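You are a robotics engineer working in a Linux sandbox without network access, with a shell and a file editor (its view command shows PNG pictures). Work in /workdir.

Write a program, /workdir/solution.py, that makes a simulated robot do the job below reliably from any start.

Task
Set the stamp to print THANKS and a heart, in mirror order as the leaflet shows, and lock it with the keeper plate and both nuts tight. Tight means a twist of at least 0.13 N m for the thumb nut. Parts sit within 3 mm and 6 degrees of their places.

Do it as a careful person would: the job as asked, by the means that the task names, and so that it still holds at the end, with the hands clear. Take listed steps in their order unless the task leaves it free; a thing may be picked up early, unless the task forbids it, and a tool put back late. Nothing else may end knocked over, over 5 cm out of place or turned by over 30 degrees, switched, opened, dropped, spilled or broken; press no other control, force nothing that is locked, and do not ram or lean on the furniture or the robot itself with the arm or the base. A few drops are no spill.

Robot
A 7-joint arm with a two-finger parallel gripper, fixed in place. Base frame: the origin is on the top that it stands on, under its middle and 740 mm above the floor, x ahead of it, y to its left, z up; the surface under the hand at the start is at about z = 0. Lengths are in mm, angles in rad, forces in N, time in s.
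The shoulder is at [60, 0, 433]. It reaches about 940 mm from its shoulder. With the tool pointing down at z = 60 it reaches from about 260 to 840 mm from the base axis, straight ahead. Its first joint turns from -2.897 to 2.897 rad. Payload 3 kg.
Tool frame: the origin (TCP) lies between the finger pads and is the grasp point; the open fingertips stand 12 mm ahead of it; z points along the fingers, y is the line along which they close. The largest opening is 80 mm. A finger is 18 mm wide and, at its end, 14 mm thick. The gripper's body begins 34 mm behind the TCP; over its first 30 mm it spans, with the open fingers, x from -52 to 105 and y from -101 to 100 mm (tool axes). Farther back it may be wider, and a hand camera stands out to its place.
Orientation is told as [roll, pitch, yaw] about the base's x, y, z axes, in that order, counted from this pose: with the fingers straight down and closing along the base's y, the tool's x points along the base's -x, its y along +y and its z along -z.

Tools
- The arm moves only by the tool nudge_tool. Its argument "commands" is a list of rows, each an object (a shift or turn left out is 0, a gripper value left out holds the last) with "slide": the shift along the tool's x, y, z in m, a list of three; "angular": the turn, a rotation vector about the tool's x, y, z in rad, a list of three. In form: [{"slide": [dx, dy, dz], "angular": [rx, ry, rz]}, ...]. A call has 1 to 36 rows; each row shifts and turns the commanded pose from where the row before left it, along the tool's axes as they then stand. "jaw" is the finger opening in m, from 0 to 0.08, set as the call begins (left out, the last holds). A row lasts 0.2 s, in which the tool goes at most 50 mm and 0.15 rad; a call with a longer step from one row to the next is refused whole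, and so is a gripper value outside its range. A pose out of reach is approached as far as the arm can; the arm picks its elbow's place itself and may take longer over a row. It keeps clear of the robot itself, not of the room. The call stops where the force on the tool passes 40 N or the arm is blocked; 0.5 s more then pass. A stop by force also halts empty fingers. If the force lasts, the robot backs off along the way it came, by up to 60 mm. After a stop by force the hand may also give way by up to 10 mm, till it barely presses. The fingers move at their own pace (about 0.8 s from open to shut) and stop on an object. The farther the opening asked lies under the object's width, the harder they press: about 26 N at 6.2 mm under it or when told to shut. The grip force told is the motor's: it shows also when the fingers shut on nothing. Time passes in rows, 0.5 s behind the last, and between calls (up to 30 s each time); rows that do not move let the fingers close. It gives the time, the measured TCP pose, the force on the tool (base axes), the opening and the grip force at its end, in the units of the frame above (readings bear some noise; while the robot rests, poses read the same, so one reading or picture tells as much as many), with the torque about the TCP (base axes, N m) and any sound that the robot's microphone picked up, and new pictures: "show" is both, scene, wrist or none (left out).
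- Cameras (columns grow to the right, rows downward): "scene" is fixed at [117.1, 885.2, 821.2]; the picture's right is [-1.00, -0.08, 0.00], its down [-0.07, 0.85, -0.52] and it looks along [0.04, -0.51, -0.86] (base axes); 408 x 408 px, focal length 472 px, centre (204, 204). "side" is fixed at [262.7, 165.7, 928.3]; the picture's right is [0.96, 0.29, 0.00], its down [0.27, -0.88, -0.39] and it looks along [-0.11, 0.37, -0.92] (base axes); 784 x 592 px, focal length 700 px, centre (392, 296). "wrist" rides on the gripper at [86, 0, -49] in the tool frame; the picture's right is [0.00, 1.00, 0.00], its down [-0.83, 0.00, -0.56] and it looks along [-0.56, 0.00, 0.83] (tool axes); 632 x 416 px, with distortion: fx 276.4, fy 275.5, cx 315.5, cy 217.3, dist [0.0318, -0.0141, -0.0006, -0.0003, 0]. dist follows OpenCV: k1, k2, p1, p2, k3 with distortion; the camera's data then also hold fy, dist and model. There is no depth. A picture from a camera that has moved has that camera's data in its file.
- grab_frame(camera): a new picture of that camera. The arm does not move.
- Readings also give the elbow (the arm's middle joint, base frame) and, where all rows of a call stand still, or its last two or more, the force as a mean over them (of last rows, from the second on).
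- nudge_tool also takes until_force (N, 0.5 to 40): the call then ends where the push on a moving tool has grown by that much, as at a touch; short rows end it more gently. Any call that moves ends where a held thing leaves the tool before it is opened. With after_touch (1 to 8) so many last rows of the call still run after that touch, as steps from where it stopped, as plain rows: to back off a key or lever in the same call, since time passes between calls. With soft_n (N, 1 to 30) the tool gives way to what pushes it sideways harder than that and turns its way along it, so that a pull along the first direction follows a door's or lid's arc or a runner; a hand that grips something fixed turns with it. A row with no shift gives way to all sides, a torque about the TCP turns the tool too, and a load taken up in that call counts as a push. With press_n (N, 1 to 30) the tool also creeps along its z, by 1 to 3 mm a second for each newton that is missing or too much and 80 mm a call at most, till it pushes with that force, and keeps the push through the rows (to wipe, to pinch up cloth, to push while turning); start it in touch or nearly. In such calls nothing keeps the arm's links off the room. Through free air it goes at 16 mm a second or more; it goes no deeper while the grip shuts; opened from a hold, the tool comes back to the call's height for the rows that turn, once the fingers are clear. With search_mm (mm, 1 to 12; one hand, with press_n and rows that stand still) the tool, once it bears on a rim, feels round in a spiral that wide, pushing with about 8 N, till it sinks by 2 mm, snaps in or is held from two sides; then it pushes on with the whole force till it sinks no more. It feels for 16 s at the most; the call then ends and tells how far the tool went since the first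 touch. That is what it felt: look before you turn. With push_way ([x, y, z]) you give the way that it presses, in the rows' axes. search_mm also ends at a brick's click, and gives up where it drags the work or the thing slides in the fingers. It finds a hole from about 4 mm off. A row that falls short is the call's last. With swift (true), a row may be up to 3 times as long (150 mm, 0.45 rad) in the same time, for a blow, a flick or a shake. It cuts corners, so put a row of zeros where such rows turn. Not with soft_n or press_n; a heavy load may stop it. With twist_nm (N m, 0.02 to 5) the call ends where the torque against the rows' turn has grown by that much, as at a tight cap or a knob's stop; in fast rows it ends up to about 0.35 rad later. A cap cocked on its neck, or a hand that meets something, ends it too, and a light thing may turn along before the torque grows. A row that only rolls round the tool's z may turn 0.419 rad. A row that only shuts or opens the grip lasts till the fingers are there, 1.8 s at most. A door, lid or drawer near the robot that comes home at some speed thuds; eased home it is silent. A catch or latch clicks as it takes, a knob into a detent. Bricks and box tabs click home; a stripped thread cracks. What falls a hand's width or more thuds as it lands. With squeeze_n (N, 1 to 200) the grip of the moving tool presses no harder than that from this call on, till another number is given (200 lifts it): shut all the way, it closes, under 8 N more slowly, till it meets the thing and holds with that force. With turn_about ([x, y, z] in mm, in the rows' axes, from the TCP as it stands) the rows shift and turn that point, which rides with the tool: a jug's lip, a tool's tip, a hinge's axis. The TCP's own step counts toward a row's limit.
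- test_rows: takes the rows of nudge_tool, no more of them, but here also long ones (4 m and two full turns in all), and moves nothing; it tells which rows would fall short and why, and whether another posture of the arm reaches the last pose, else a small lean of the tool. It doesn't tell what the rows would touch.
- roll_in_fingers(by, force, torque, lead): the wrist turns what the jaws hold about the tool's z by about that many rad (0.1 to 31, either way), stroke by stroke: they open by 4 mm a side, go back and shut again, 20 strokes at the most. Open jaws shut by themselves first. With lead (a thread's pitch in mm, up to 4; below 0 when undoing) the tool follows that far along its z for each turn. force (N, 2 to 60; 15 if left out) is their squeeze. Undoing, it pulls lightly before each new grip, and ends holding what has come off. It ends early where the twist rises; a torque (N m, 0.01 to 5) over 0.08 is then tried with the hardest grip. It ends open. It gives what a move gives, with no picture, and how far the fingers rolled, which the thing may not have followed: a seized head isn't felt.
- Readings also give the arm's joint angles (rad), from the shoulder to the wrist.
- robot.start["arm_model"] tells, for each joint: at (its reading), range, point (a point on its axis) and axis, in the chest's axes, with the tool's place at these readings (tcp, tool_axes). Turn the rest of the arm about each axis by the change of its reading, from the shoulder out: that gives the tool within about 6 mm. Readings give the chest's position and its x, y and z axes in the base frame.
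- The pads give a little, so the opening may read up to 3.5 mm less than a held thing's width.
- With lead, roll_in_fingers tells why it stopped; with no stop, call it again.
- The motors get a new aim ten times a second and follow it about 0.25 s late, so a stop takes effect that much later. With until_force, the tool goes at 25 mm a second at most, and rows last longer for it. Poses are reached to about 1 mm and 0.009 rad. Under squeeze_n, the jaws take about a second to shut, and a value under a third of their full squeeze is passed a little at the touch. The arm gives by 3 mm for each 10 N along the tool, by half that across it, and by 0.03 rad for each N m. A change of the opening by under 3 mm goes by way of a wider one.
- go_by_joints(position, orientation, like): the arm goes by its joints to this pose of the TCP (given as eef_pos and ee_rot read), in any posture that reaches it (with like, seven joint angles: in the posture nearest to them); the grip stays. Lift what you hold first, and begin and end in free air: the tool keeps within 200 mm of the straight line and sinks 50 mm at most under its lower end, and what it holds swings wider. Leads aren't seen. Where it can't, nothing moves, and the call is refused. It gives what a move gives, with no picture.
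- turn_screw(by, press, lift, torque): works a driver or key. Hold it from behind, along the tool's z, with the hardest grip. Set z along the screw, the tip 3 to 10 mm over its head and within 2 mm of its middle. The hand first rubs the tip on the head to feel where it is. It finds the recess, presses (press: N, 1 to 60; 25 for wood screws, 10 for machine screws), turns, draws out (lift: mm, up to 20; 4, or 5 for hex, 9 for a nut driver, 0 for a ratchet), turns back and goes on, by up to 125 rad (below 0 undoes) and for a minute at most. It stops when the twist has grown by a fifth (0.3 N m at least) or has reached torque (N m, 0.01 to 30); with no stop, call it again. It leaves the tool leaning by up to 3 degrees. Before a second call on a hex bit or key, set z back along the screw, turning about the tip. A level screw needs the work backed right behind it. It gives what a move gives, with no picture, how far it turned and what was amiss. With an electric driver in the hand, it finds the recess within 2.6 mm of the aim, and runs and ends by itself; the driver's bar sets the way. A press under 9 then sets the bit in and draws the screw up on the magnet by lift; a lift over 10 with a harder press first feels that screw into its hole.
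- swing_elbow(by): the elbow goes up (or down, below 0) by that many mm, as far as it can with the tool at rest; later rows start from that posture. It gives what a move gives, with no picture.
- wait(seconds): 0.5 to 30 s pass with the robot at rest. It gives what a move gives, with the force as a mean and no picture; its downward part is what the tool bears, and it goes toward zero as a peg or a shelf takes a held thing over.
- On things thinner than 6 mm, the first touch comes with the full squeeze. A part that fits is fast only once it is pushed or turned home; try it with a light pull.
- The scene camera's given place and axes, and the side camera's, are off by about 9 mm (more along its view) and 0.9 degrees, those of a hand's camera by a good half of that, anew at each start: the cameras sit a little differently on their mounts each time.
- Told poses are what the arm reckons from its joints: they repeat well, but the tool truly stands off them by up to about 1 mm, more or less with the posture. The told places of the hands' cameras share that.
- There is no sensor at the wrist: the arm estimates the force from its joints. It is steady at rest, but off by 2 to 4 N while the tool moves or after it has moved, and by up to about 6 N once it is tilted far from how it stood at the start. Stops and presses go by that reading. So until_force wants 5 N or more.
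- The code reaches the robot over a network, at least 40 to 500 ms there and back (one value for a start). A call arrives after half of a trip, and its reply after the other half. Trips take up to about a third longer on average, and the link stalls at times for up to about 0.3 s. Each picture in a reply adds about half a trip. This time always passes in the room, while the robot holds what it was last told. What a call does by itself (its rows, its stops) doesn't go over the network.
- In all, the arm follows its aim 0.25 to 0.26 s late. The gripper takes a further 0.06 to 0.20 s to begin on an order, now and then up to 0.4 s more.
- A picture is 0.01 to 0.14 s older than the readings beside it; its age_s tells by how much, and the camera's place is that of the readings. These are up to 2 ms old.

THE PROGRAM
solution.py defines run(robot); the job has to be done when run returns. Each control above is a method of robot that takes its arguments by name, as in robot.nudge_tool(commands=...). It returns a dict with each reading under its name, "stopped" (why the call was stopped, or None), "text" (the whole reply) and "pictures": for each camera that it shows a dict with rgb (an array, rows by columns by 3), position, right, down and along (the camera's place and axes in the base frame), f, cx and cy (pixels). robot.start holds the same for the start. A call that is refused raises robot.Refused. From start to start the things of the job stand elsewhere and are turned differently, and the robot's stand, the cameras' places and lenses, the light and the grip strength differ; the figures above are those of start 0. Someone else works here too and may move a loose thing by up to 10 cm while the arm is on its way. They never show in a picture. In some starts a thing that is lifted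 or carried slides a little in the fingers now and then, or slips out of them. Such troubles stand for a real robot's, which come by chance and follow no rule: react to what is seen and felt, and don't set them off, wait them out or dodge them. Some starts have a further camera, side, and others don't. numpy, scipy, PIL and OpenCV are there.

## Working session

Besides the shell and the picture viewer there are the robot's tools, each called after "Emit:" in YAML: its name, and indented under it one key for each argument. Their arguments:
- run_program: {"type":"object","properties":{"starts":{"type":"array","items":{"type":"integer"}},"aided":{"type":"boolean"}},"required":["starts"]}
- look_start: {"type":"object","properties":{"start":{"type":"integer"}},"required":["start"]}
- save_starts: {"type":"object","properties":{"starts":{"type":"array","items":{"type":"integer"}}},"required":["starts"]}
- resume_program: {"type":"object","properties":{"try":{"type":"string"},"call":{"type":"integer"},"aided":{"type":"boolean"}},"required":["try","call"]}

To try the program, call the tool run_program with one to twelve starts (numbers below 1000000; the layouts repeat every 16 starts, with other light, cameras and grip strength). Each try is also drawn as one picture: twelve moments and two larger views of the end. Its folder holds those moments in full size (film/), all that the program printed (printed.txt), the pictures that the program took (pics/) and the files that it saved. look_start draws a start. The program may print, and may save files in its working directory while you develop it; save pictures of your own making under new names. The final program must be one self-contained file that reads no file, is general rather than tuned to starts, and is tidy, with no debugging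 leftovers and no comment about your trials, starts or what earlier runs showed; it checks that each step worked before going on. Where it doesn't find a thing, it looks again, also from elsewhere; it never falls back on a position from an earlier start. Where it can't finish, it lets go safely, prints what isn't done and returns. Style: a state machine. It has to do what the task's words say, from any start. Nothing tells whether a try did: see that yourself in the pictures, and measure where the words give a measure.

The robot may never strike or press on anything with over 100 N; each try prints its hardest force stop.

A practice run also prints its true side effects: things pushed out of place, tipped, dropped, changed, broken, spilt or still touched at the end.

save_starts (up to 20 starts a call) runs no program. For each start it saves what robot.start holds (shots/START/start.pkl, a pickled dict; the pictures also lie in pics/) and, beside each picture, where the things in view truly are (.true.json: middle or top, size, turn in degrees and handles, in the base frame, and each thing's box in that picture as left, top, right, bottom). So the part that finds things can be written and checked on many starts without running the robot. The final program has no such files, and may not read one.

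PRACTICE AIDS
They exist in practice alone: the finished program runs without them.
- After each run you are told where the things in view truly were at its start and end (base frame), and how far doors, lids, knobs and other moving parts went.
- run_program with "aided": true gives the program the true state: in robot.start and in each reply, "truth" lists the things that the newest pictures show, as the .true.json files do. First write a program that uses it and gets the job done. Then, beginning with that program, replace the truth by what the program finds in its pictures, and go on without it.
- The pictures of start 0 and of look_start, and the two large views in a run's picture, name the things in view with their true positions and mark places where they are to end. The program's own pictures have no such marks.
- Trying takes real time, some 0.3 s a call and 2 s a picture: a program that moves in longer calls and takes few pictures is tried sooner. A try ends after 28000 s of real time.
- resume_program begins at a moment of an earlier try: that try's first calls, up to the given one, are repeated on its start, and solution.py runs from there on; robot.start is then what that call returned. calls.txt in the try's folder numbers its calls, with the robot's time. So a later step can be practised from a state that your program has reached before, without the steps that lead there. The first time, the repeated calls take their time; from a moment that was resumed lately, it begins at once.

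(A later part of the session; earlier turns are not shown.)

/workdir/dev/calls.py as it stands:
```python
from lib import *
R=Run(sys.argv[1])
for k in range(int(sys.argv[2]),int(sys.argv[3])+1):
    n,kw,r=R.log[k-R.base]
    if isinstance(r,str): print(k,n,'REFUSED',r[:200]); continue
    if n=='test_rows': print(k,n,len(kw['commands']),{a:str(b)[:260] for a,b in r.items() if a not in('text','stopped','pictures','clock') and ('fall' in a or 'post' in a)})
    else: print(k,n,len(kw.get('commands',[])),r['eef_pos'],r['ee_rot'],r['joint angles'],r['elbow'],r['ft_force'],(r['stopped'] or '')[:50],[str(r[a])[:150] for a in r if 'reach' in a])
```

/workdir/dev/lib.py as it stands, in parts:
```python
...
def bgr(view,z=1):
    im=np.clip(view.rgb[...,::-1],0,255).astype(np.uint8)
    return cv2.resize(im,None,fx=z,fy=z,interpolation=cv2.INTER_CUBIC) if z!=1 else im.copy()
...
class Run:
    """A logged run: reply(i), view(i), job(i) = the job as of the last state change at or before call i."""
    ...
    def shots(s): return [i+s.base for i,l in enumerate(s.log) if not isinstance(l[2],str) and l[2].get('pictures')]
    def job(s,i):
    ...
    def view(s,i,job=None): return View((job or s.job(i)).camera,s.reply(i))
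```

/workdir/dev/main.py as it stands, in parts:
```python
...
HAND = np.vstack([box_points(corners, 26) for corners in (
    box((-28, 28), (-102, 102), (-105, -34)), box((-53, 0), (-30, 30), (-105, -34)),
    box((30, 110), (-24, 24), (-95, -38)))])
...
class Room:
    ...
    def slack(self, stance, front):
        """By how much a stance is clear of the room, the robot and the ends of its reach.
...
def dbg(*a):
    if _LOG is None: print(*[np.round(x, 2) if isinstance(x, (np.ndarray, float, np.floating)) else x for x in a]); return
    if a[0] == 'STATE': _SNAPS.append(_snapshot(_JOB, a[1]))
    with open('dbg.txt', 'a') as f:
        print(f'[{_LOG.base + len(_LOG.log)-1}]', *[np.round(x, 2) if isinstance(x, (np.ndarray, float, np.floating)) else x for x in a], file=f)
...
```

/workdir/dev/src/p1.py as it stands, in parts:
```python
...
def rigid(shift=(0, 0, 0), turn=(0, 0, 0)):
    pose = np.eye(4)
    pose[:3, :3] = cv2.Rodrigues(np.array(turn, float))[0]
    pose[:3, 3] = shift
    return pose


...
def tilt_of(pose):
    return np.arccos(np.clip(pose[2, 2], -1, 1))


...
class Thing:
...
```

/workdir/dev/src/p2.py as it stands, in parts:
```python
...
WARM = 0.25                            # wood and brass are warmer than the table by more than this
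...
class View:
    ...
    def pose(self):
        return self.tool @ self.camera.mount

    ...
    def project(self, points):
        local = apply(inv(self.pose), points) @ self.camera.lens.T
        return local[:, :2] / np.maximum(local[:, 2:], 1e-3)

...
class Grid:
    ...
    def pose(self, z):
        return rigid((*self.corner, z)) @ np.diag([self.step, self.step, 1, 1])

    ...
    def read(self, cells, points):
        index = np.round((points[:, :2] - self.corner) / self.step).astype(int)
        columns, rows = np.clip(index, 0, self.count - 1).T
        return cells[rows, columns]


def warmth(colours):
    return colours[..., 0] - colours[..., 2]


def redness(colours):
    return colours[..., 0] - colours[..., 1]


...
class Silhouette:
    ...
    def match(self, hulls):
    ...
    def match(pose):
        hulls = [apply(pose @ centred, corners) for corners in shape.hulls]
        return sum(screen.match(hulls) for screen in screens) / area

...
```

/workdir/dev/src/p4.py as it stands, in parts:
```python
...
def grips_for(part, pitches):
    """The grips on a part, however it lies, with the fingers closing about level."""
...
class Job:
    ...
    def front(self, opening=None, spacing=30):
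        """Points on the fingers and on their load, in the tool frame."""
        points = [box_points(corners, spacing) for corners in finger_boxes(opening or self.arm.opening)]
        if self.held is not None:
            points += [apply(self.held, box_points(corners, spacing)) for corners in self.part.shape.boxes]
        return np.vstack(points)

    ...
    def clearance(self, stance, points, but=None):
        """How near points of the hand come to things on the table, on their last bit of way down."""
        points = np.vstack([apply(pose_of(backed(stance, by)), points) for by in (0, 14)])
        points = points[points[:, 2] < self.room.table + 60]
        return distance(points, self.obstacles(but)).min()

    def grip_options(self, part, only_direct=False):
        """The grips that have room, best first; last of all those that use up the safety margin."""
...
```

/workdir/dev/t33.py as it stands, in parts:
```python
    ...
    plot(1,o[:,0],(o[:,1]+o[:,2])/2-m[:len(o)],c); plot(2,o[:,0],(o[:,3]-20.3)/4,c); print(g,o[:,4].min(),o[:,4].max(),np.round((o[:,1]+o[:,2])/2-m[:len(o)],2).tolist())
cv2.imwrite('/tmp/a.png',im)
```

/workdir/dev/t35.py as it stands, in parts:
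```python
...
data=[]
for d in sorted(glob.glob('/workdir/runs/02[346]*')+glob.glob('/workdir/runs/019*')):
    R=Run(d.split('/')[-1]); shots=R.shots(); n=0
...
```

Emit:
run_program:
  starts: [16,19,22,23,24,25,29,31]

```text
start 16: the program ran to its end; ended at 912 s after 526 calls; force stops 0; side effects: none; picture: runs/027_start16/film.png
truly, at the start (base frame, mm): stamp frame middle [55.0, 495.0, 14.0], turned 43.0 degrees; letter t block middle [-93.0, 341.0, 13.0], turned 156.0 degrees; letter h block middle [274.0, 478.0, 13.0], turned 168.0 degrees; letter a block middle [-121.0, 439.0, 13.0], turned 164.0 degrees; letter n block middle [357.0, 388.0, 13.0], turned -107.0 degrees; letter k block middle [-59.0, 397.0, 13.0], turned -144.0 degrees; letter s block middle [190.0, 709.0, 13.0], turned 139.0 degrees; heart block middle [-78.0, 479.0, 13.0], turned -110.0 degrees; keeper plate middle [77.0, 392.0, 15.0], turned 44.0 degrees; thumb nut middle [-31.0, 513.0, 6.0], turned -39.0 degrees; thumb nut middle [329.0, 608.0, 6.0], turned -148.0 degrees; plate rest middle [77.0, 392.0, 6.0], turned 44.0 degrees; leaflet middle [-104.0, 669.0, 133.0], turned 42.0 degrees
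truly, at the end (base frame, mm): stamp frame middle [56.0, 492.0, 14.0], turned 41.0 degrees; letter t block middle [97.0, 528.0, 21.0], turned 41.0 degrees; letter h block middle [83.0, 517.0, 21.0], turned -139.0 degrees; letter a block middle [70.0, 505.0, 21.0], turned 41.0 degrees; letter n block middle [192.0, 352.0, 13.0], turned -158.0 degrees; letter k block middle [174.0, 345.0, 13.0], turned 22.0 degrees; letter s block middle [28.0, 469.0, 21.0], turned 41.0 degrees; heart block middle [15.0, 457.0, 21.0], turned 41.0 degrees; keeper plate middle [56.0, 493.0, 16.0], turned 41.0 degrees; thumb nut middle [131.0, 558.0, 24.0], turned -88.0 degrees; thumb nut middle [-19.0, 426.0, 24.0], turned -165.0 degrees; plate rest middle [77.0, 392.0, 6.0], turned 44.0 degrees; leaflet middle [-104.0, 669.0, 133.0], turned 42.0 degrees; low diamond tile middle [-183.0, 240.0, 7.0], turned 38.0 degrees; tall diamond tile middle [-240.0, 296.0, 11.0], turned 50.0 degrees; low diamond tile middle [-254.0, 169.0, 7.0], turned 41.0 degrees
SET_BLOCK (H): stopped in row 11: the held thing left the tool; the commanded pose is now the measured one
SET_BLOCK (N): stopped in row 15: the held thing left the tool; the commanded pose is now the measured one
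SET_PLATE (plate): stopped in row 8: the held thing left the tool; the commanded pose is now the measured one
Not done: the N block does not seem to be in its place.
Twist on the first nut: about 0.21 N m
Twist on the second nut: about 0.19 N m

start 19: the program ran to its end; ended at 1037 s after 569 calls; force stops 0; side effects: none; picture: runs/027_start19/film.png
truly, at the start (base frame, mm): stamp frame middle [143.0, 507.0, 14.0], turned 42.0 degrees; letter t block middle [41.0, 533.0, 13.0], turned -180.0 degrees; letter h block middle [391.0, 646.0, 13.0], turned -44.0 degrees; letter a block middle [91.0, 578.0, 13.0], turned 70.0 degrees; letter n block middle [313.0, 340.0, 13.0], turned 70.0 degrees; letter k block middle [-62.0, 420.0, 13.0], turned 164.0 degrees; letter s block middle [247.0, 681.0, 13.0], turned -140.0 degrees; heart block middle [-24.0, 463.0, 13.0], turned 39.0 degrees; keeper plate middle [263.0, 486.0, 15.0], turned 39.0 degrees; thumb nut middle [340.0, 406.0, 6.0], turned 139.0 degrees; thumb nut middle [129.0, 632.0, 6.0], turned 128.0 degrees; plate rest middle [263.0, 486.0, 6.0], turned 39.0 degrees; tall diamond tile middle [-21.0, 218.0, 11.0], turned 47.0 degrees; leaflet middle [-6.0, 709.0, 133.0], turned 52.0 degrees; low diamond tile middle [-77.0, 275.0, 7.0], turned 38.0 degrees
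truly, at the end (base frame, mm): stamp frame middle [142.0, 507.0, 14.0], turned 41.0 degrees; letter t block middle [184.0, 543.0, 21.0], turned 41.0 degrees; letter h block middle [170.0, 532.0, 21.0], turned -139.0 degrees; letter a block middle [156.0, 520.0, 21.0], turned 41.0 degrees; letter n block middle [143.0, 508.0, 21.0], turned 41.0 degrees; letter k block middle [129.0, 496.0, 21.0], turned 41.0 degrees; letter s block middle [116.0, 484.0, 21.0], turned 41.0 degrees; heart block middle [101.0, 472.0, 21.0], turned 41.0 degrees; keeper plate middle [141.0, 507.0, 16.0], turned 41.0 degrees; thumb nut middle [67.0, 441.0, 24.0], turned 118.0 degrees; thumb nut middle [218.0, 573.0, 24.0], turned 84.0 degrees; plate rest middle [263.0, 485.0, 6.0], turned 39.0 degrees; leaflet middle [-6.0, 709.0, 133.0], turned 52.0 degrees; low diamond tile middle [-77.0, 275.0, 7.0], turned 38.0 degrees; tall diamond tile middle [-134.0, 332.0, 11.0], turned 50.0 degrees; tall diamond tile middle [-21.0, 218.0, 11.0], turned 47.0 degrees
Twist on the first nut: about 0.24 N m
Twist on the second nut: about 0.31 N m
The stamp is set and locked.

start 22: the program ran to its end; ended at 567 s after 310 calls; force stops 0; side effects: none; picture: runs/027_start22/film.png
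truly, at the start (base frame, mm): stamp frame middle [57.0, 458.0, 14.0], turned 45.0 degrees; letter t block middle [-158.0, 398.0, 13.0], turned 99.0 degrees; letter h block middle [222.0, 343.0, 13.0], turned 30.0 degrees; letter a block middle [-44.0, 515.0, 13.0], turned 155.0 degrees; letter n block middle [330.0, 586.0, 13.0], turned 2.0 degrees; letter k block middle [-80.0, 335.0, 13.0], turned 58.0 degrees; letter s block middle [120.0, 626.0, 13.0], turned -179.0 degrees; heart block middle [-110.0, 475.0, 13.0], turned 102.0 degrees; keeper plate middle [131.0, 420.0, 15.0], turned 45.0 degrees; thumb nut middle [7.0, 541.0, 6.0], turned -58.0 degrees; thumb nut middle [199.0, 587.0, 6.0], turned 75.0 degrees; plate rest middle [131.0, 420.0, 6.0], turned 45.0 degrees
truly, at the end (base frame, mm): stamp frame middle [57.0, 458.0, 14.0], turned 45.0 degrees; letter t block middle [95.0, 497.0, 21.0], turned 45.0 degrees; letter h block middle [82.0, 484.0, 21.0], turned 45.0 degrees; letter a block middle [69.0, 471.0, 21.0], turned 45.0 degrees; letter n block middle [56.0, 458.0, 21.0], turned 45.0 degrees; letter k block middle [44.0, 445.0, 21.0], turned 45.0 degrees; letter s block middle [30.0, 432.0, 21.0], turned -135.0 degrees; heart block middle [-110.0, 475.0, 13.0], turned 102.0 degrees; keeper plate middle [131.0, 420.0, 15.0], turned 45.0 degrees; thumb nut middle [7.0, 541.0, 6.0], turned -58.0 degrees; thumb nut middle [199.0, 587.0, 6.0], turned 75.0 degrees; leaflet middle [-122.0, 684.0, 133.0], turned 46.0 degrees
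APPROACH (S): no grip has room
APPROACH (S): no grip has room
APPROACH (S): no grip has room
APPROACH (S): no grip has room
APPROACH (S): no grip has room
APPROACH (S): no grip has room
APPROACH (S): no grip has room
APPROACH (S): no grip has room
APPROACH (S): no grip has room
APPROACH (S): no grip has room
APPROACH (S): no grip has room
APPROACH (S): no grip has room
APPROACH (S): no grip has room
APPROACH (S): no grip has room
APPROACH (S): no grip has room
APPROACH (S): no grip has room
APPROACH (S): no grip has room
APPROACH (S): no grip has room
APPROACH (S): no grip has room
APPROACH (S): no grip has room
Not done: the S block, the heart block, the plate, the first nut, the second nut

start 23: the program ran to its end; ended at 746 s after 496 calls; force stops 0; side effects: none; picture: runs/027_start23/film.png
truly, at the start (base frame, mm): stamp frame middle [107.0, 461.0, 14.0], turned 48.0 degrees; letter t block middle [-32.0, 365.0, 13.0], turned 96.0 degrees; letter h block middle [238.0, 661.0, 13.0], turned -145.0 degrees; letter a block middle [72.0, 539.0, 13.0], turned -39.0 degrees; letter n block middle [251.0, 501.0, 13.0], turned -158.0 degrees; letter k block middle [-118.0, 401.0, 13.0], turned -119.0 degrees; letter s block middle [306.0, 353.0, 13.0], turned -81.0 degrees; heart block middle [-117.0, 295.0, 13.0], turned 151.0 degrees; keeper plate middle [88.0, 309.0, 15.0], turned 46.0 degrees; thumb nut middle [118.0, 611.0, 6.0], turned 161.0 degrees; thumb nut middle [216.0, 619.0, 6.0], turned -131.0 degrees; plate rest middle [88.0, 309.0, 6.0], turned 46.0 degrees; leaflet middle [-22.0, 674.0, 133.0], turned 41.0 degrees
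truly, at the end (base frame, mm): stamp frame middle [107.0, 462.0, 14.0], turned 48.0 degrees; letter t block middle [143.0, 503.0, 21.0], turned 48.0 degrees; letter h block middle [131.0, 489.0, 21.0], turned 48.0 degrees; letter a block middle [119.0, 476.0, 21.0], turned 48.0 degrees; letter n block middle [107.0, 463.0, 21.0], turned -132.0 degrees; letter k block middle [95.0, 449.0, 21.0], turned 48.0 degrees; letter s block middle [83.0, 435.0, 21.0], turned -132.0 degrees; heart block middle [70.0, 421.0, 21.0], turned 48.0 degrees; keeper plate middle [107.0, 462.0, 16.0], turned 48.0 degrees; thumb nut middle [174.0, 536.0, 24.0], turned 122.0 degrees; thumb nut middle [40.0, 387.0, 24.0], turned -136.0 degrees; plate rest middle [87.0, 309.0, 6.0], turned 46.0 degrees; leaflet middle [-22.0, 674.0, 133.0], turned 41.0 degrees; low diamond tile middle [-148.0, 204.0, 7.0], turned 38.0 degrees; tall diamond tile middle [-204.0, 261.0, 11.0], turned 50.0 degrees
Twist on the first nut: about 0.23 N m
Twist on the second nut: about 0.18 N m
The stamp is set and locked.

start 24: the program ran to its end; ended at 962 s after 650 calls; force stops 0; side effects: none; picture: runs/027_start24/film.png
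truly, at the start (base frame, mm): stamp frame middle [612.0, 248.0, 14.0], turned -6.0 degrees; letter t block middle [430.0, 338.0, 13.0], turned 90.0 degrees; letter h block middle [698.0, 30.0, 13.0], turned 109.0 degrees; letter a block middle [299.0, 401.0, 13.0], turned -107.0 degrees; letter n block middle [732.0, 95.0, 13.0], turned 44.0 degrees; letter k block middle [641.0, 336.0, 13.0], turned -108.0 degrees; letter s block middle [809.0, 295.0, 13.0], turned 6.0 degrees; heart block middle [516.0, 356.0, 13.0], turned 107.0 degrees; keeper plate middle [571.0, 136.0, 15.0], turned 4.0 degrees; thumb nut middle [372.0, 197.0, 6.0], turned -18.0 degrees; thumb nut middle [855.0, 254.0, 6.0], turned -32.0 degrees; tall diamond tile middle [240.0, 329.0, 11.0], turned 5.0 degrees; low diamond tile middle [240.0, 249.0, 7.0], turned -7.0 degrees; low diamond tile middle [140.0, 329.0, 7.0], turned 3.0 degrees; low diamond tile middle [140.0, 249.0, 7.0], turned -4.0 degrees; tall diamond tile middle [240.0, 169.0, 11.0], turned 2.0 degrees
truly, at the end (base frame, mm): stamp frame middle [612.0, 247.0, 14.0], turned -7.0 degrees; letter t block middle [666.0, 241.0, 21.0], turned -7.0 degrees; letter h block middle [648.0, 243.0, 21.0], turned 173.0 degrees; letter a block middle [630.0, 245.0, 21.0], turned -7.0 degrees; letter n block middle [613.0, 247.0, 21.0], turned 173.0 degrees; letter k block middle [595.0, 249.0, 21.0], turned -7.0 degrees; letter s block middle [576.0, 252.0, 21.0], turned 173.0 degrees; heart block middle [558.0, 254.0, 21.0], turned -7.0 degrees; keeper plate middle [612.0, 248.0, 16.0], turned -7.0 degrees; thumb nut middle [711.0, 235.0, 24.0], turned -49.0 degrees; thumb nut middle [512.0, 259.0, 24.0], turned -146.0 degrees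; plate rest middle [571.0, 138.0, 6.0], turned 5.0 degrees; leaflet middle [626.0, 493.0, 133.0], turned 2.0 degrees; low diamond tile middle [240.0, 249.0, 7.0], turned -7.0 degrees; tall diamond tile middle [240.0, 169.0, 11.0], turned 2.0 degrees; tall diamond tile middle [240.0, 329.0, 11.0], turned 5.0 degrees
SET_PLATE (plate): stopped in row 6: the held thing left the tool; the commanded pose is now the measured one
PUT_ASIDE (plate): stopped in row 12: the held thing left the tool; the commanded pose is now the measured one
PUT_ASIDE (nut): stopped in row 14: the held thing left the tool; the commanded pose is now the measured one
SET_NUT (nut): the nut does not take the thread this way up
Twist on the first nut: about 0.25 N m
Twist on the second nut: about 0.23 N m
The stamp is set and locked.

start 25: the program ran to its end; ended at 886 s after 536 calls; force stops 0; side effects: none; picture: runs/027_start25/film.png
truly, at the start (base frame, mm): stamp frame middle [305.0, -310.0, 14.0], turned -88.0 degrees; letter t block middle [352.0, -109.0, 13.0], turned -157.0 degrees; letter h block middle [400.0, -267.0, 13.0], turned 148.0 degrees; letter a block middle [394.0, -165.0, 13.0], turned -130.0 degrees; letter n block middle [224.0, -472.0, 13.0], turned -142.0 degrees; letter k block middle [445.0, 14.0, 13.0], turned 101.0 degrees; letter s block middle [74.0, -325.0, 13.0], turned -26.0 degrees; heart block middle [378.0, -446.0, 13.0], turned -53.0 degrees; keeper plate middle [198.0, -280.0, 15.0], turned -80.0 degrees; thumb nut middle [96.0, -239.0, 6.0], turned -87.0 degrees; thumb nut middle [379.0, -573.0, 6.0], turned -161.0 degrees; leaflet middle [533.0, -332.0, 133.0], turned -90.0 degrees; tall diamond tile middle [379.0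, 60.0, 11.0], turned -85.0 degrees; low diamond tile middle [299.0, 60.0, 7.0], turned -97.0 degrees
truly, at the end (base frame, mm): stamp frame middle [304.0, -310.0, 14.0], turned -88.0 degrees; letter t block middle [306.0, -364.0, 21.0], turned -88.0 degrees; letter h block middle [306.0, -346.0, 21.0], turned -88.0 degrees; letter a block middle [305.0, -328.0, 21.0], turned -88.0 degrees; letter n block middle [304.0, -310.0, 21.0], turned 92.0 degrees; letter k block middle [303.0, -293.0, 21.0], turned -88.0 degrees; letter s block middle [303.0, -274.0, 21.0], turned 93.0 degrees; heart block middle [302.0, -255.0, 21.0], turned -88.0 degrees; keeper plate middle [304.0, -309.0, 16.0], turned -88.0 degrees; thumb nut middle [308.0, -410.0, 24.0], turned -80.0 degrees; thumb nut middle [300.0, -210.0, 24.0], turned 177.0 degrees; plate rest middle [198.0, -280.0, 6.0], turned -80.0 degrees; leaflet middle [533.0, -332.0, 133.0], turned -90.0 degrees; low diamond tile middle [299.0, 60.0, 7.0], turned -97.0 degrees; tall diamond tile middle [379.0, 60.0, 11.0], turned -85.0 degrees; tall diamond tile middle [219.0, 60.0, 11.0], turned -88.0 degrees
Twist on the first nut: about 0.22 N m
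Twist on the second nut: about 0.29 N m
The stamp is set and locked.

start 29: the program ran to its end; ended at 768 s after 463 calls; force stops 0; side effects: none; picture: runs/027_start29/film.png
truly, at the start (base frame, mm): stamp frame middle [506.0, 245.0, 14.0], turned 5.0 degrees; letter t block middle [355.0, 368.0, 13.0], turned 129.0 degrees; letter h block middle [700.0, 309.0, 13.0], turned -146.0 degrees; letter a block middle [444.0, 75.0, 13.0], turned 31.0 degrees; letter n block middle [791.0, 169.0, 13.0], turned 40.0 degrees; letter k block middle [518.0, 344.0, 13.0], turned -123.0 degrees; letter s block middle [614.0, 361.0, 13.0], turned 98.0 degrees; heart block middle [347.0, 289.0, 13.0], turned 78.0 degrees; keeper plate middle [490.0, 154.0, 15.0], turned 0.0 degrees; thumb nut middle [340.0, 240.0, 6.0], turned -133.0 degrees; thumb nut middle [681.0, 158.0, 6.0], turned -42.0 degrees; plate rest middle [490.0, 154.0, 6.0], turned 0.0 degrees
truly, at the end (base frame, mm): stamp frame middle [506.0, 244.0, 14.0], turned 5.0 degrees; letter t block middle [561.0, 248.0, 21.0], turned 4.0 degrees; letter h block middle [543.0, 247.0, 21.0], turned -176.0 degrees; letter a block middle [525.0, 246.0, 21.0], turned 4.0 degrees; letter n block middle [507.0, 244.0, 21.0], turned 4.0 degrees; letter k block middle [489.0, 243.0, 21.0], turned 4.0 degrees; letter s block middle [470.0, 242.0, 21.0], turned 5.0 degrees; heart block middle [452.0, 240.0, 21.0], turned 5.0 degrees; keeper plate middle [506.0, 244.0, 16.0], turned 4.0 degrees; thumb nut middle [406.0, 236.0, 24.0], turned -146.0 degrees; thumb nut middle [605.0, 252.0, 24.0], turned -60.0 degrees; plate rest middle [490.0, 153.0, 6.0], turned 0.0 degrees; leaflet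 middle [436.0, 521.0, 133.0], turned 2.0 degrees; low diamond tile middle [140.0, 249.0, 7.0], turned -7.0 degrees; tall diamond tile middle [140.0, 169.0, 11.0], turned 2.0 degrees; tall diamond tile middle [140.0, 329.0, 11.0], turned 5.0 degrees
Twist on the first nut: about 0.17 N m
Twist on the second nut: about 0.23 N m
The stamp is set and locked.

start 31: the program ran to its end; ended at 790 s after 542 calls; force stops 0; side effects: none; picture: runs/027_start31/film.png
truly, at the start (base frame, mm): stamp frame middle [415.0, -314.0, 14.0], turned 111.0 degrees; letter t block middle [278.0, 91.0, 13.0], turned 127.0 degrees; letter h block middle [266.0, -97.0, 13.0], turned 71.0 degrees; letter a block middle [412.0, 86.0, 13.0], turned -84.0 degrees; letter n block middle [383.0, 47.0, 13.0], turned 48.0 degrees; letter k block middle [447.0, 47.0, 13.0], turned -125.0 degrees; letter s block middle [612.0, -44.0, 13.0], turned -76.0 degrees; heart block middle [507.0, 85.0, 13.0], turned 46.0 degrees; keeper plate middle [324.0, -37.0, 15.0], turned -44.0 degrees; thumb nut middle [477.0, -84.0, 6.0], turned -114.0 degrees; thumb nut middle [439.0, -45.0, 6.0], turned -65.0 degrees; leaflet middle [656.0, 115.0, 133.0], turned -46.0 degrees; plate rest middle [324.0, -37.0, 6.0], turned -44.0 degrees
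truly, at the end (base frame, mm): stamp frame middle [412.0, -314.0, 14.0], turned 111.0 degrees; letter t block middle [432.0, -366.0, 21.0], turned -69.0 degrees; letter h block middle [426.0, -349.0, 21.0], turned -69.0 degrees; letter a block middle [419.0, -332.0, 21.0], turned -69.0 degrees; letter n block middle [413.0, -315.0, 21.0], turned -69.0 degrees; letter k block middle [407.0, -299.0, 21.0], turned -69.0 degrees; letter s block middle [400.0, -282.0, 21.0], turned 111.0 degrees; heart block middle [393.0, -263.0, 21.0], turned -69.0 degrees; keeper plate middle [412.0, -314.0, 16.0], turned -69.0 degrees; thumb nut middle [377.0, -221.0, 24.0], turned -150.0 degrees; thumb nut middle [448.0, -408.0, 24.0], turned -102.0 degrees; plate rest middle [324.0, -36.0, 6.0], turned -44.0 degrees
SET_PLATE (plate): stopped in row 11: the held thing left the tool; the commanded pose is now the measured one
SET_NUT (nut): stopped in row 8: the held thing left the tool; the commanded pose is now the measured one
Twist on the first nut: about 0.25 N m
Twist on the second nut: about 0.33 N m
The stamp is set and locked.
```

```bash
cd /workdir && awk '/STATE APPROACH N/{n++} n>=1' runs/027_start16/dbg.txt | grep -v "lumps\|refit" | awk '/STATE APPROACH nut/{exit} {print}' | grep -v "built [THA] " | cut -c1-130 | grep -v "measure \(nut\|heart\)" | head -90; tail -16 runs/027_start16/dbg.txt | cut -c1-120
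```

```text
[93] STATE APPROACH N 175.2
[94]    grip [356.15 385.54  21.04   0.     0.     1.31] True 21.7 39.7 0.59 1 4.38
[95]    measure N [356.91 388.02   0.04] 73.45 0.0 0.95
[95] STATE GRIP N 178.8
[100]    shut [ 0.06 -0.6  -0.44  0.   -0.    0.  ] 21.4 30.2
[100] STATE SET_BLOCK N 187.4
[102] SETBACK stopped in row 15: the held thing left the tool; the commanded pose is now the measured one
[102] STATE RECOVER N 191.7
[103]    DROPPED [105.72 473.55  45.04   1.  ]
[104] STATE EXAMINE N 194.3
[106] STATE APPROACH N 196.4
[107]    grip [200.88 438.75  28.04   0.     0.     1.05] True 21.7 30.7 3.74 1 26.65
[108]    measure N [201.93 440.81   0.04] 58.46 0.0 0.95
[108] STATE GRIP N 199.6
[115]    shut [-0.18  0.79 -0.04 -0.   -0.    0.01] 21.1 30.0
[115] STATE SET_BLOCK N 210.9
[117]    load [-0.51 -0.03  0.86  0.04 -1.12 -0.04] 0.89 21.1
[122]    down [-2.89  0.19  5.03 -0.02  0.07  0.24] [1.0, -0.3, -0.6] True
[123] STATE SET_BLOCK N 222.3
[125]    load [-0.51 -0.04  0.34  0.08  0.37 -0.05] 0.86 21.1
[131]    down [-2.96  0.15  0.19  0.    0.04 -0.26] [-1.0, 0.6, 1.9] True
[136]    built N [ 0.15  0.2   8.   -0.   -0.   -0.11] 0.91 0.81
[136] STATE CHOOSE N 239.5
[136] STATE APPROACH K 239.5
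[137]    grip [-57.11 397.8   21.04   0.     0.     0.63] True 21.7 39.7 0.59 1 30.55
[138]    measure K [-58.34 396.93   0.04] -143.03 0.0 0.91
[138]    measure K [-58.34 396.94   0.04] -143.0 0.0 0.91
[138] STATE GRIP K 242.1
[142]    shut [ 0.35 -0.44 -0.14 -0.   -0.    0.01] 21.4 29.7
[142] STATE SET_BLOCK K 249.6
[144]    load [-0.21  0.03  0.57 -0.05  1.09 -0.03] 0.83 21.4
[150]    down [-3.5  -0.1   5.39 -0.27  0.18  0.17] [1.3, 0.0, -0.7] True
[151] STATE SET_BLOCK K 266.0
[153]    load [ 0.16  0.02  0.08 -0.05 -0.1  -0.04] 0.85 21.4
[156]    down [-2.74  0.41  0.67  0.08 -0.21  0.17] [0.5, 1.0, 2.4] True
[161]    built N [ 0.87  0.03  8.   -0.   -0.   -0.18] 0.19 0.99
[161]    built K [-17.82  -0.14   8.    -0.    -0.    -0.41] 0.85 0.97
[161] STATE CHOOSE K 279.9
[161] STATE APPROACH S 279.9
[162]    grip [192.81 707.88  21.04   0.     0.     2.44] True 21.7 39.7 0.59 1 17.13
[163]    measure S [190.33 710.2    0.04] 138.36 0.0 0.9
[163] STATE GRIP S 284.3
[168]    shut [ 0.67  0.13 -0.14  0.   -0.01  0.  ] 21.4 29.5
[168] STATE SET_BLOCK S 293.1
[170]    load [-0.03 -0.22  0.12  0.01  0.7   0.02] 0.8 21.4
[173]    down [-3.79  0.14  0.19  0.18  0.19 -0.22] [1.1, 0.1, 1.2] True
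[177]    built N [ 1.8  -0.05  8.   -0.   -0.    0.18] 0.85 0.97
[177]    built K [-16.84  -0.14   8.     0.     0.    -0.54] 0.46 0.98
[177]    built S [-35.76   0.06   8.    -0.    -0.     0.2 ] 0.62 0.95
[177] STATE CHOOSE S 307.8
[177] STATE APPROACH heart 307.8
[178]    grip [-75.97 478.05  21.04   0.     0.     2.79] False 17.7 35.7 8.52 1 0.76
[179] STATE GRIP heart 312.8
[183]    shut [-0.05  0.05 -0.64  0.   -0.   -0.  ] 17.2 30.2
[183] STATE PUT_ASIDE heart 320.6
[184]    aside [-121.47  387.17   20.4     0.      0.      1.65] 0.0
[188] STATE APPROACH heart 329.8
[189]    grip [-120.33  389.18   21.04    0.      0.      3.21] True 21.7 39.7 0.59 1 9.34
[190] STATE GRIP heart 334.0
[194]    shut [ 0.06 -0.45 -0.24 -0.    0.   -0.  ] 21.4 30.1
[194] STATE SET_BLOCK heart 341.7
[196]    load [ 0.37 -0.07  0.3  -0.03 -0.49  0.03] 0.79 21.4
[199]    down [-0.09  0.09  0.45  0.14  0.02 -0.08] [0.6, 0.0, 0.7] True
[201]    built N [ 2.02  0.01  8.   -0.   -0.    0.1 ] 1.04 0.96
[201]    built K [-16.7   -0.09   8.     0.     0.    -0.49] 0.55 0.96
[201]    built S [-35.38   0.16   8.    -0.     0.     0.18] 0.29 0.99
[201]    built heart [-54.94  -0.02   8.    -0.     0.    -0.4 ] 0.66 0.79
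[201] STATE CHOOSE heart 356.0
[201] STATE APPROACH plate 356.0
[202]    grip [ 76.93 391.63  24.84   0.     0.     0.77] True 43.4 57.4 2.08 1 32.93
[203]    measure plate [ 76.95 391.67  12.04] 44.08 0.0 0.97
[203] STATE GRIP plate 358.3
[207]    shut [-0.05 -0.57  0.56 -0.    0.    0.  ] 43.2 29.2
[207] STATE SET_PLATE plate 366.5
[209]    load [ 0.34 -0.01  0.08 -0.11 -0.21 -0.06] 0.92 43.2
[213] SETBACK stopped in row 8: the held thing left the tool; the commanded pose is now the measured one
[213] STATE RECOVER plate 375.6
[215] STATE PUT_ASIDE plate 378.1
[216]    aside [190.53 351.17  13.23   0.     0.     0.38] 0.11
[220] STATE APPROACH plate 385.9
[220] STATE SEARCH plate 385.9
[220] STATE EXAMINE plate 385.9
[222] STATE FIND_PLATE plate 388.1
[229]    plate? 0.8 [191.3  350.85   6.05   0.01   0.01   0.38] 0.73 0.96
[229] STATE APPROACH plate 400.6
[230]    grip [191.3  350.85  18.85   0.     0.     3.52] True 43.4 57.4 2.08 1 25.4
[231]    measure plate [190.98 350.69   6.06] 21.69 0.0 0.95
[231] STATE GRIP plate 407.2
[235]    shut [ 0.02  0.51 -0.05 -0.   -0.   -0.  ] 43.2 29.8
[235] STATE SET_PLATE plate 415.4
[522] STATE INSPECT nut 906.2
[524]    refit frame [ 0.18  0.29 -0.01 -0.    0.    0.03] 0.96
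[524]    refit frame [ 0.    0.   -0.01 -0.    0.    0.  ] 0.96
[524]    built T [54.54 -0.35  8.    0.   -0.    0.05] 0.86 1.0
[524]    built H [36.49 -0.16  8.    0.   -0.    0.  ] 0.73 0.97
[524]    built A [18.6  -0.21  8.   -0.   -0.    0.46] 0.68 0.98
[524]    built N [ 1.27 -0.35  8.    0.    0.   -0.01] 0.44 0.35
[524]    built K [-17.09   0.58   8.    -0.    -0.    -0.13] 0.6 0.38
[524]    built S [-36.42  -0.05   8.    -0.     0.     1.  ] 1.49 0.96
[524]    built heart [-54.33   0.08   8.    -0.    -0.     0.66] 0.77 0.91
[524]    built plate [-0.74 -0.87 14.85 -0.84  0.26  0.14] 2.16 1.0
[524]    built 100.0 [99.74 -0.15 18.87  0.19 -0.16 -0.01] 0.4 0.96
[524]    built -100.0 [-100.39   -0.13   18.87    0.04   -0.03    0.  ] 0.44 0.96
[526]    refit frame [-0.21 -0.25  0.    0.    0.   -0.  ] 0.99
[526]    built N [ 2.17 -0.7   8.    0.    0.    0.57] 1.53 0.48
[526]    built K [-18.61  -1.12   8.     0.    -0.     0.29] 1.97 0.71
```

```bash
cd /workdir && awk '/STATE SET_BLOCK S/{n++} n>=1' runs/027_start22/dbg.txt | cut -c1-130 | head -40
```

```text
[118] STATE SET_BLOCK S 199.9
[120]    load [ 0.33 -0.1   0.17  0.   -0.43  0.04] 0.88 21.4
[120]    refit frame [ 0.06  0.06  0.   -0.    0.   -0.01] 0.93
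[124]    down [-1.87  0.15  3.04  0.06  0.08 -0.11] [-0.2, 0.6, 2.0] True
[128]    refit frame [-0.46 -0.35 -0.   -0.    0.    0.02] 0.86
[128]    built T [55.65  0.42  8.   -0.    0.   -0.19] 0.6 0.99
[128]    built H [37.53  0.29  8.   -0.   -0.    0.02] 0.45 1.0
[128]    built A [19.11  0.02  8.    0.    0.   -0.85] 0.27 0.93
[128]    built N [ 0.9   0.25  8.    0.   -0.    0.21] 0.33 1.0
[128]    built K [-17.51  -0.12   8.     0.    -0.     0.01] 0.43 0.99
[128]    built S [-36.45   0.08   8.    -0.    -0.    -0.01] 1.26 0.96
[130]    refit frame [0.55 0.17 0.   0.   0.   0.01] 0.83
[130]    built S [-36.99   0.08   8.    -0.     0.     0.08] 1.82 0.87
[130] STATE CHOOSE S 216.1
[130] STATE APPROACH S 216.1
[130] STATE SEARCH S 216.1
[130] STATE EXAMINE S 216.1
[132]    lumps [[442, 273], [-390, 144], [29, 430]]
[132] STATE APPROACH S 218.0
[132] STATE SEARCH S 218.0
[132] STATE EXAMINE S 218.0
[134]    measure heart [-110.27  475.93   -0.14] 101.78 0.0 0.95
[134]    measure nut [  7.43 541.74  -0.14] -0.11 0.0 1.0
[134]    measure heart [-110.27  475.93   -0.14] 101.81 0.0 0.95
[134]    measure nut [  7.43 541.75  -0.14] 0.03 0.0 1.0
[134]    lumps [[442, 273], [-390, 144], [29, 431]]
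[136]    measure nut [  7.24 541.17  -0.14] -0.05 0.0 1.0
[136]    measure nut [  7.23 541.19  -0.14] -0.13 0.0 1.0
[136]    lumps [[442, 273], [-390, 144], [26, 435]]
[138]    measure heart [-110.33  475.49   -0.14] 102.32 0.0 0.99
[138]    measure nut [  7.54 541.32  -0.14] -0.23 0.0 0.88
[138]    measure heart [-110.33  475.49   -0.14] 102.39 0.0 0.97
[138]    measure nut [  7.55 541.3   -0.14] -0.27 0.0 0.88
[138]    lumps [[442, 273], [-390, 144], [25, 425]]
[138]    pose [ 30.53 432.14  20.67] 0.46 20.81 0.6 0.94
[138] STATE APPROACH S 227.5
[138] STATE SEARCH S 227.5
[138] STATE EXAMINE S 227.5
[140]    lumps [[442, 273], [-390, 144], [-121, 192]]
[140] STATE APPROACH S 231.7
```

```bash
cd /workdir/dev && grep -n "POCKET_END\b.*=\|POCKET_SIDE.*=" src/p1.py | head -2; sed -n 208,217p src/p1.py; grep -n "^def find_blocks" -B26 -A36 src/p2.py; grep "pose \|SETBACK" ../runs/027_start22/dbg.txt | head -6 | cut -c1-120; python3 calls.py 027_start16 212 216 | cut -c1-200; python3 - <<'E'
from lib import *
R=Run('027_start16'); print([R.log[i][2].get('grip_width') for i in range(211,216)])
R=Run('027_start22'); j=R.job(130); part=Thing('S',j.frame.pose@rigid((-36.7,0,8)),measured=True); j.loose.append(part)
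for g in itertools.islice(j.grip_options(part),3): print(g.stance,g.direct,g.cost)
for g in grips_for(part,(0,)):
    if g.direct:
        s=g.stance; fine=np.vstack([j.front(g.opening,5),HAND]); print(s,g.opening,j.room.slack(s,j.front(g.opening)),j.clearance(s,fine,part))
i=[s['call'] for s in R.snaps if s['state']=='RECOVER'][0]; j=R.job(i); print([(t.name,t.place,tilt_of(t.pose)) for t in j.loose+j.lumps])
E
```

```text
115:FRAME_TOP, POCKET_FLOOR, POCKET_END, POCKET_SIDE = 14.0, 8.0, 64.4, 15.6

def frame_shape():
    lines = [step_edges(rectangle(120, 34, FRAME_TOP, 6), FRAME_TOP),
             step_edges(rectangle(POCKET_END, POCKET_SIDE, FRAME_TOP, 5),
                        FRAME_TOP - POCKET_FLOOR, inward=True)]
    studs = [slab(3, 3, FRAME_TOP, STUD_TOP, x) for x in (STUD_X, -STUD_X)]
    return Shape(np.vstack(lines), [slab(120, 34, 0, FRAME_TOP), *studs], studs)


def plate_shape():
143-            place = grid.place(row + first, column + first)
144-            best = (score[row, column] / len(points), upright(*place, z, yaw))
145-    return best
146-
147-
148-def glyph_templates():
149-    """For each turn of a block, on a 1 mm grid: its face, each glyph's shades with zero mean over
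150-    the face, and weights for the bare wood that each glyph leaves."""
151-    yaws = np.arange(72) * np.pi / 36
152-    offsets = Grid((0, 0), 13, 1).points(0)
153-    inks = [cv2.GaussianBlur(draw_glyph(name) / 255, (0, 0), 7) for name in GLYPHS]
154-    faces, shades, bare = [], [], []
155-    for yaw in yaws:
156-        local = apply(upright(0, 0, 0, -yaw), offsets)[:, :2]
157-        columns, rows = np.clip(np.round(local * INK_SCALE) + INK_MIDDLE, 0, 2 * INK_MIDDLE).astype(int).T
158-        light = np.array([1 - ink[rows, columns] for ink in inks])
159-        faces.append((np.abs(local) < (8.4, 10.4)).all(1))
160-        shades.append((light - light[:, faces[-1]].mean(1, keepdims=True)) * faces[-1])
161-        bare.append((light > 0.9) * faces[-1])
162-    faces, shades, bare = (np.array(a, np.float32) for a in (faces, shades, bare))
163-    return yaws, faces, shades / norm(shades, axis=2, keepdims=True), bare / bare.sum(2, keepdims=True)
164-
165-
166-GLYPH_YAWS, GLYPH_FACES, GLYPH_SHADES, GLYPH_BARE = glyph_templates()
167-
168-
169:def find_blocks(view, grid, z, solids):
170-    """Blocks that stand upright at the level z, on a 1 mm grid."""
171-    colours, seen = view.flatten(grid, z + GLYPH_LEVEL, solids)
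172-    seen = cv2.erode(seen.astype(np.uint8), np.ones((13, 13)), borderValue=0) > 0
173-    wood = np.clip((warmth(colours) - 0.1) / 0.15, 0, 1)
174-    likely = seen & (cv2.blur(wood, (21, 21)) > 0.25) & (cv2.blur(wood, (91, 91)) < 0.6)
175-    rows, columns = np.nonzero(likely[13:-13, 13:-13])
176-    green_windows, wood_windows = (np.lib.stride_tricks.sliding_window_view(cells, (27, 27))
177-                                   for cells in (np.exp(colours[..., 1]), wood))
178-    scores = np.zeros((len(rows), len(GLYPHS)), np.float32)
179-    turns = np.zeros(scores.shape, int)
180-    for start in range(0, len(rows), 4000):
181-        some = slice(start, start + 4000)
182-        green, woody = (w[rows[some], columns[some]].reshape(-1, 27 * 27) for w in (green_windows, wood_windows))
183-        mean_square = (green @ GLYPH_FACES.T) ** 2 / GLYPH_FACES.sum(1)
184-        spread = np.sqrt(green ** 2 @ GLYPH_FACES.T - mean_square * (1 - 0.05 ** 2))
185-        match = np.tensordot(green, GLYPH_SHADES, (1, 2)) / spread[..., None]
186-        match *= np.minimum(np.tensordot(woody, GLYPH_BARE, (1, 2)) / 0.9, 1)
187-        scores[some], turns[some] = match.max(1), match.argmax(1)
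188-    rows, columns = rows + 13, columns + 13
189-    hue = cv2.blur(redness(colours), (15, 15))[rows, columns]
190-    brass = cv2.blur(warmth(colours), (15, 15))[rows, columns] > 0.62
191-    scores[(hue > 0.4) | brass, :-1] *= 0.6
192-    scores[hue < 0.3, -1] *= 0.6
193-    found, places = [], grid.place(rows, columns)
194-    while scores.max(initial=0) > 0.64:
195-        index, glyph = np.unravel_index(scores.argmax(), scores.shape)
196-        away = norm(places - places[index], axis=1)
197-        pose = upright(*places[index], z, GLYPH_YAWS[turns[index, glyph]])
198-        found.append(Thing(GLYPHS[glyph], pose, dict(zip(GLYPHS, scores[away < 4].max(0))),
199-                           norm(view.eye - pose[:3, 3])))
200-        scores[away < 16] = 0
201-    return found
202-
203-
204-def find_nuts(view, grid, z, solids):
205-    """Nuts that lie flat at the level z, on a 1 mm grid: brass rings with a dark hole."""
[138]    pose [ 30.53 432.14  20.67] 0.46 20.81 0.6 0.94
[156]    pose [-114.52  196.36   16.88] 95.77 17.02 0.76 0.72
[156] SETBACK no grip has room
[164] SETBACK no grip has room
[172] SETBACK no grip has room
[180] SETBACK no grip has room
212 nudge_tool 2 [54.6, 494.1, 49.2] [-0.002, -0.002, 0.746] [1.515, 0.696, 0.038, 2.29, -0.168, 0.159, 0.963] [71.8, 266.1, 623.2] [0.6, -0.5, -0.1]  []
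213 nudge_tool 12 [54.4, 494.7, 34.6] [-0.005, -0.004, 0.745] [1.527, 0.74, 0.026, 2.265, -0.169, 0.14, 0.969] [70.0, 273.9, 611.0] [0.0, 0.4, -1.4] stopped in row 8: the held thing left the tool; th 
214 nudge_tool 1 [54.5, 494.6, 34.8] [-0.005, -0.004, 0.747] [1.529, 0.738, 0.026, 2.267, -0.169, 0.14, 0.969] [68.8, 273.0, 611.1] [0.0, 0.6, -1.6]  []
215 nudge_tool 3 [54.8, 494.8, 60.7] [-0.005, -0.004, 0.747] [1.517, 0.663, 0.038, 2.302, -0.164, 0.18, 0.963] [70.8, 258.8, 631.0] [1.0, 0.6, -2.7]  []
216 test_rows 5 {}
[43.2, 43.2, 21.4, 21.4, 21.4]
[ 29.23 430.7   28.86   0.     0.     0.78] True 0.5859375
[ 32.06 433.52  28.86   0.     0.     0.78] True 0.5859377950279395
[ 29.23 430.7   28.86   0.     0.     3.92] True 0.5859375
[ 29.23 430.7   28.86   0.     0.     0.78] 39.7 29.367727160210723 3.0
[ 29.23 430.7   28.86   0.     0.     0.78] 30.7 29.367727160210723 3.0
[ 29.23 430.7   35.86   0.     0.     0.78] 39.7 29.367727160210723 10.0
[ 29.23 430.7   35.86   0.     0.     0.78] 30.7 29.367727160210723 6.027754110197009
[ 29.23 430.7   28.86   0.     0.     3.92] 39.7 29.367727160210723 3.0
[ 29.23 430.7   28.86   0.     0.     3.92] 30.7 29.367727160210723 3.0
[ 29.23 430.7   35.86   0.     0.     3.92] 39.7 29.367727160210723 10.0
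[ 29.23 430.7   35.86   0.     0.     3.92] 30.7 29.367727160210723 6.027754110197009
[ 32.06 433.52  28.86   0.     0.     3.92] 39.7 28.930554656809175 3.0
[ 32.06 433.52  28.86   0.     0.     3.92] 30.7 28.930554656809175 3.0
[ 32.06 433.52  35.86   0.     0.     3.92] 39.7 28.930554656809175 10.0
[ 32.06 433.52  35.86   0.     0.     3.92] 30.7 28.930554656809175 6.027679373521551
[ 32.06 433.52  28.86   0.     0.     0.78] 39.7 28.930554656809175 3.0
[ 32.06 433.52  28.86   0.     0.     0.78] 30.7 28.930554656809175 3.0
[ 32.06 433.52  35.86   0.     0.     0.78] 39.7 28.930554656809175 10.0
[ 32.06 433.52  35.86   0.     0.     0.78] 30.7 28.930554656809175 6.027679373521551
[('nut', array([198.31, 585.32,  -0.14]), np.float64(0.0)), ('heart', array([-110.33,  475.49,   -0.14]), np.float64(0.0)), ('nut', array([  6.61, 541.17,  -0.14]), np.float64(0.0)), ('S', array([-118.79,  208.04,   18.13]), np.float64(1.6714452406214073)), ('lump', array([442.32, 273.16,  -0.14]), np.float64(0.0)), ('lump', array([-389.96,  144.33,   -0.14]), np.float64(0.0)), ('lump', array([ 31.78, 429.78,  -0.14]), np.float64(0.0)), ('lump', array([-318.09,  142.29,   -0.14]), np.float64(0.0))]
```

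```bash
cd /workdir/dev && cat > t36.py <<'E'
from lib import *
import re
ims=[]; out=[]
for d in sorted(glob.glob('/workdir/runs/02[3467]*')+glob.glob('/workdir/runs/019*')):
    lines=open(d+'/dbg.txt').read().split('\n'); R=None; last=None
    for k,line in enumerate(lines):
        m=re.match(r'\[(\d+)\]\s+pose \[([^\]]*)\] (\S+) (\S+) (\S+) (\S+)',line)
        if not m: continue
        p=np.array(m[2].split(),float)
        if last is not None and norm(p-last)<25: continue
        last=p; R=R or Run(d.split('/')[-1]); i=max(s for s in R.shots() if s<=int(m[1])); j=R.job(i-1); v=R.view(i,j)
        u=v.project(p[None])[0]; rgb=cv2.getRectSubPix(v.rgb,(21,21),tuple(u.tolist())); c=np.log(rgb+6)-v.camera.table_colour
        w=warmth(c)>WARM
        im=cv2.resize(cv2.getRectSubPix(bgr(v),(100,100),tuple(u.tolist())),(126,126))
        cv2.putText(im,f'{j.wanted} {m[5]} {m[6]}',(2,12),0,.4,(0,255,255))
        if w.any(): cv2.putText(im,f'w{np.median(warmth(c)[w]):.2f} r{np.median(redness(c)[w]):.2f}',(2,120),0,.4,(0,255,255))
        ims.append(im)
while len(ims)%10: ims.append(ims[0]*0)
cv2.imwrite('/tmp/a.png',np.vstack([np.hstack(ims[k:k+10]) for k in range(0,len(ims),10)])); print(len(ims))
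E
python3 t36.py; grep -n "^def warmth" -B3 -A12 src/p2.py
```

```text
30
103-        return cells[rows, columns]
104-
105-
106:def warmth(colours):
107-    return colours[..., 0] - colours[..., 2]
108-
109-
110-def redness(colours):
111-    return colours[..., 0] - colours[..., 1]
112-
113-
114-def find_outline(view, name, z, centre, half, solids=(), yaws=None):
115-    """The best match of the frame's or the plate's outline, lying level with its underside at z.
116-    Returns a score from 0 to 1 and the pose."""
117-    top = SHAPES[name].boxes[0][1, 2]
118-    grid = Grid(centre, half + 125, 2.0)
```

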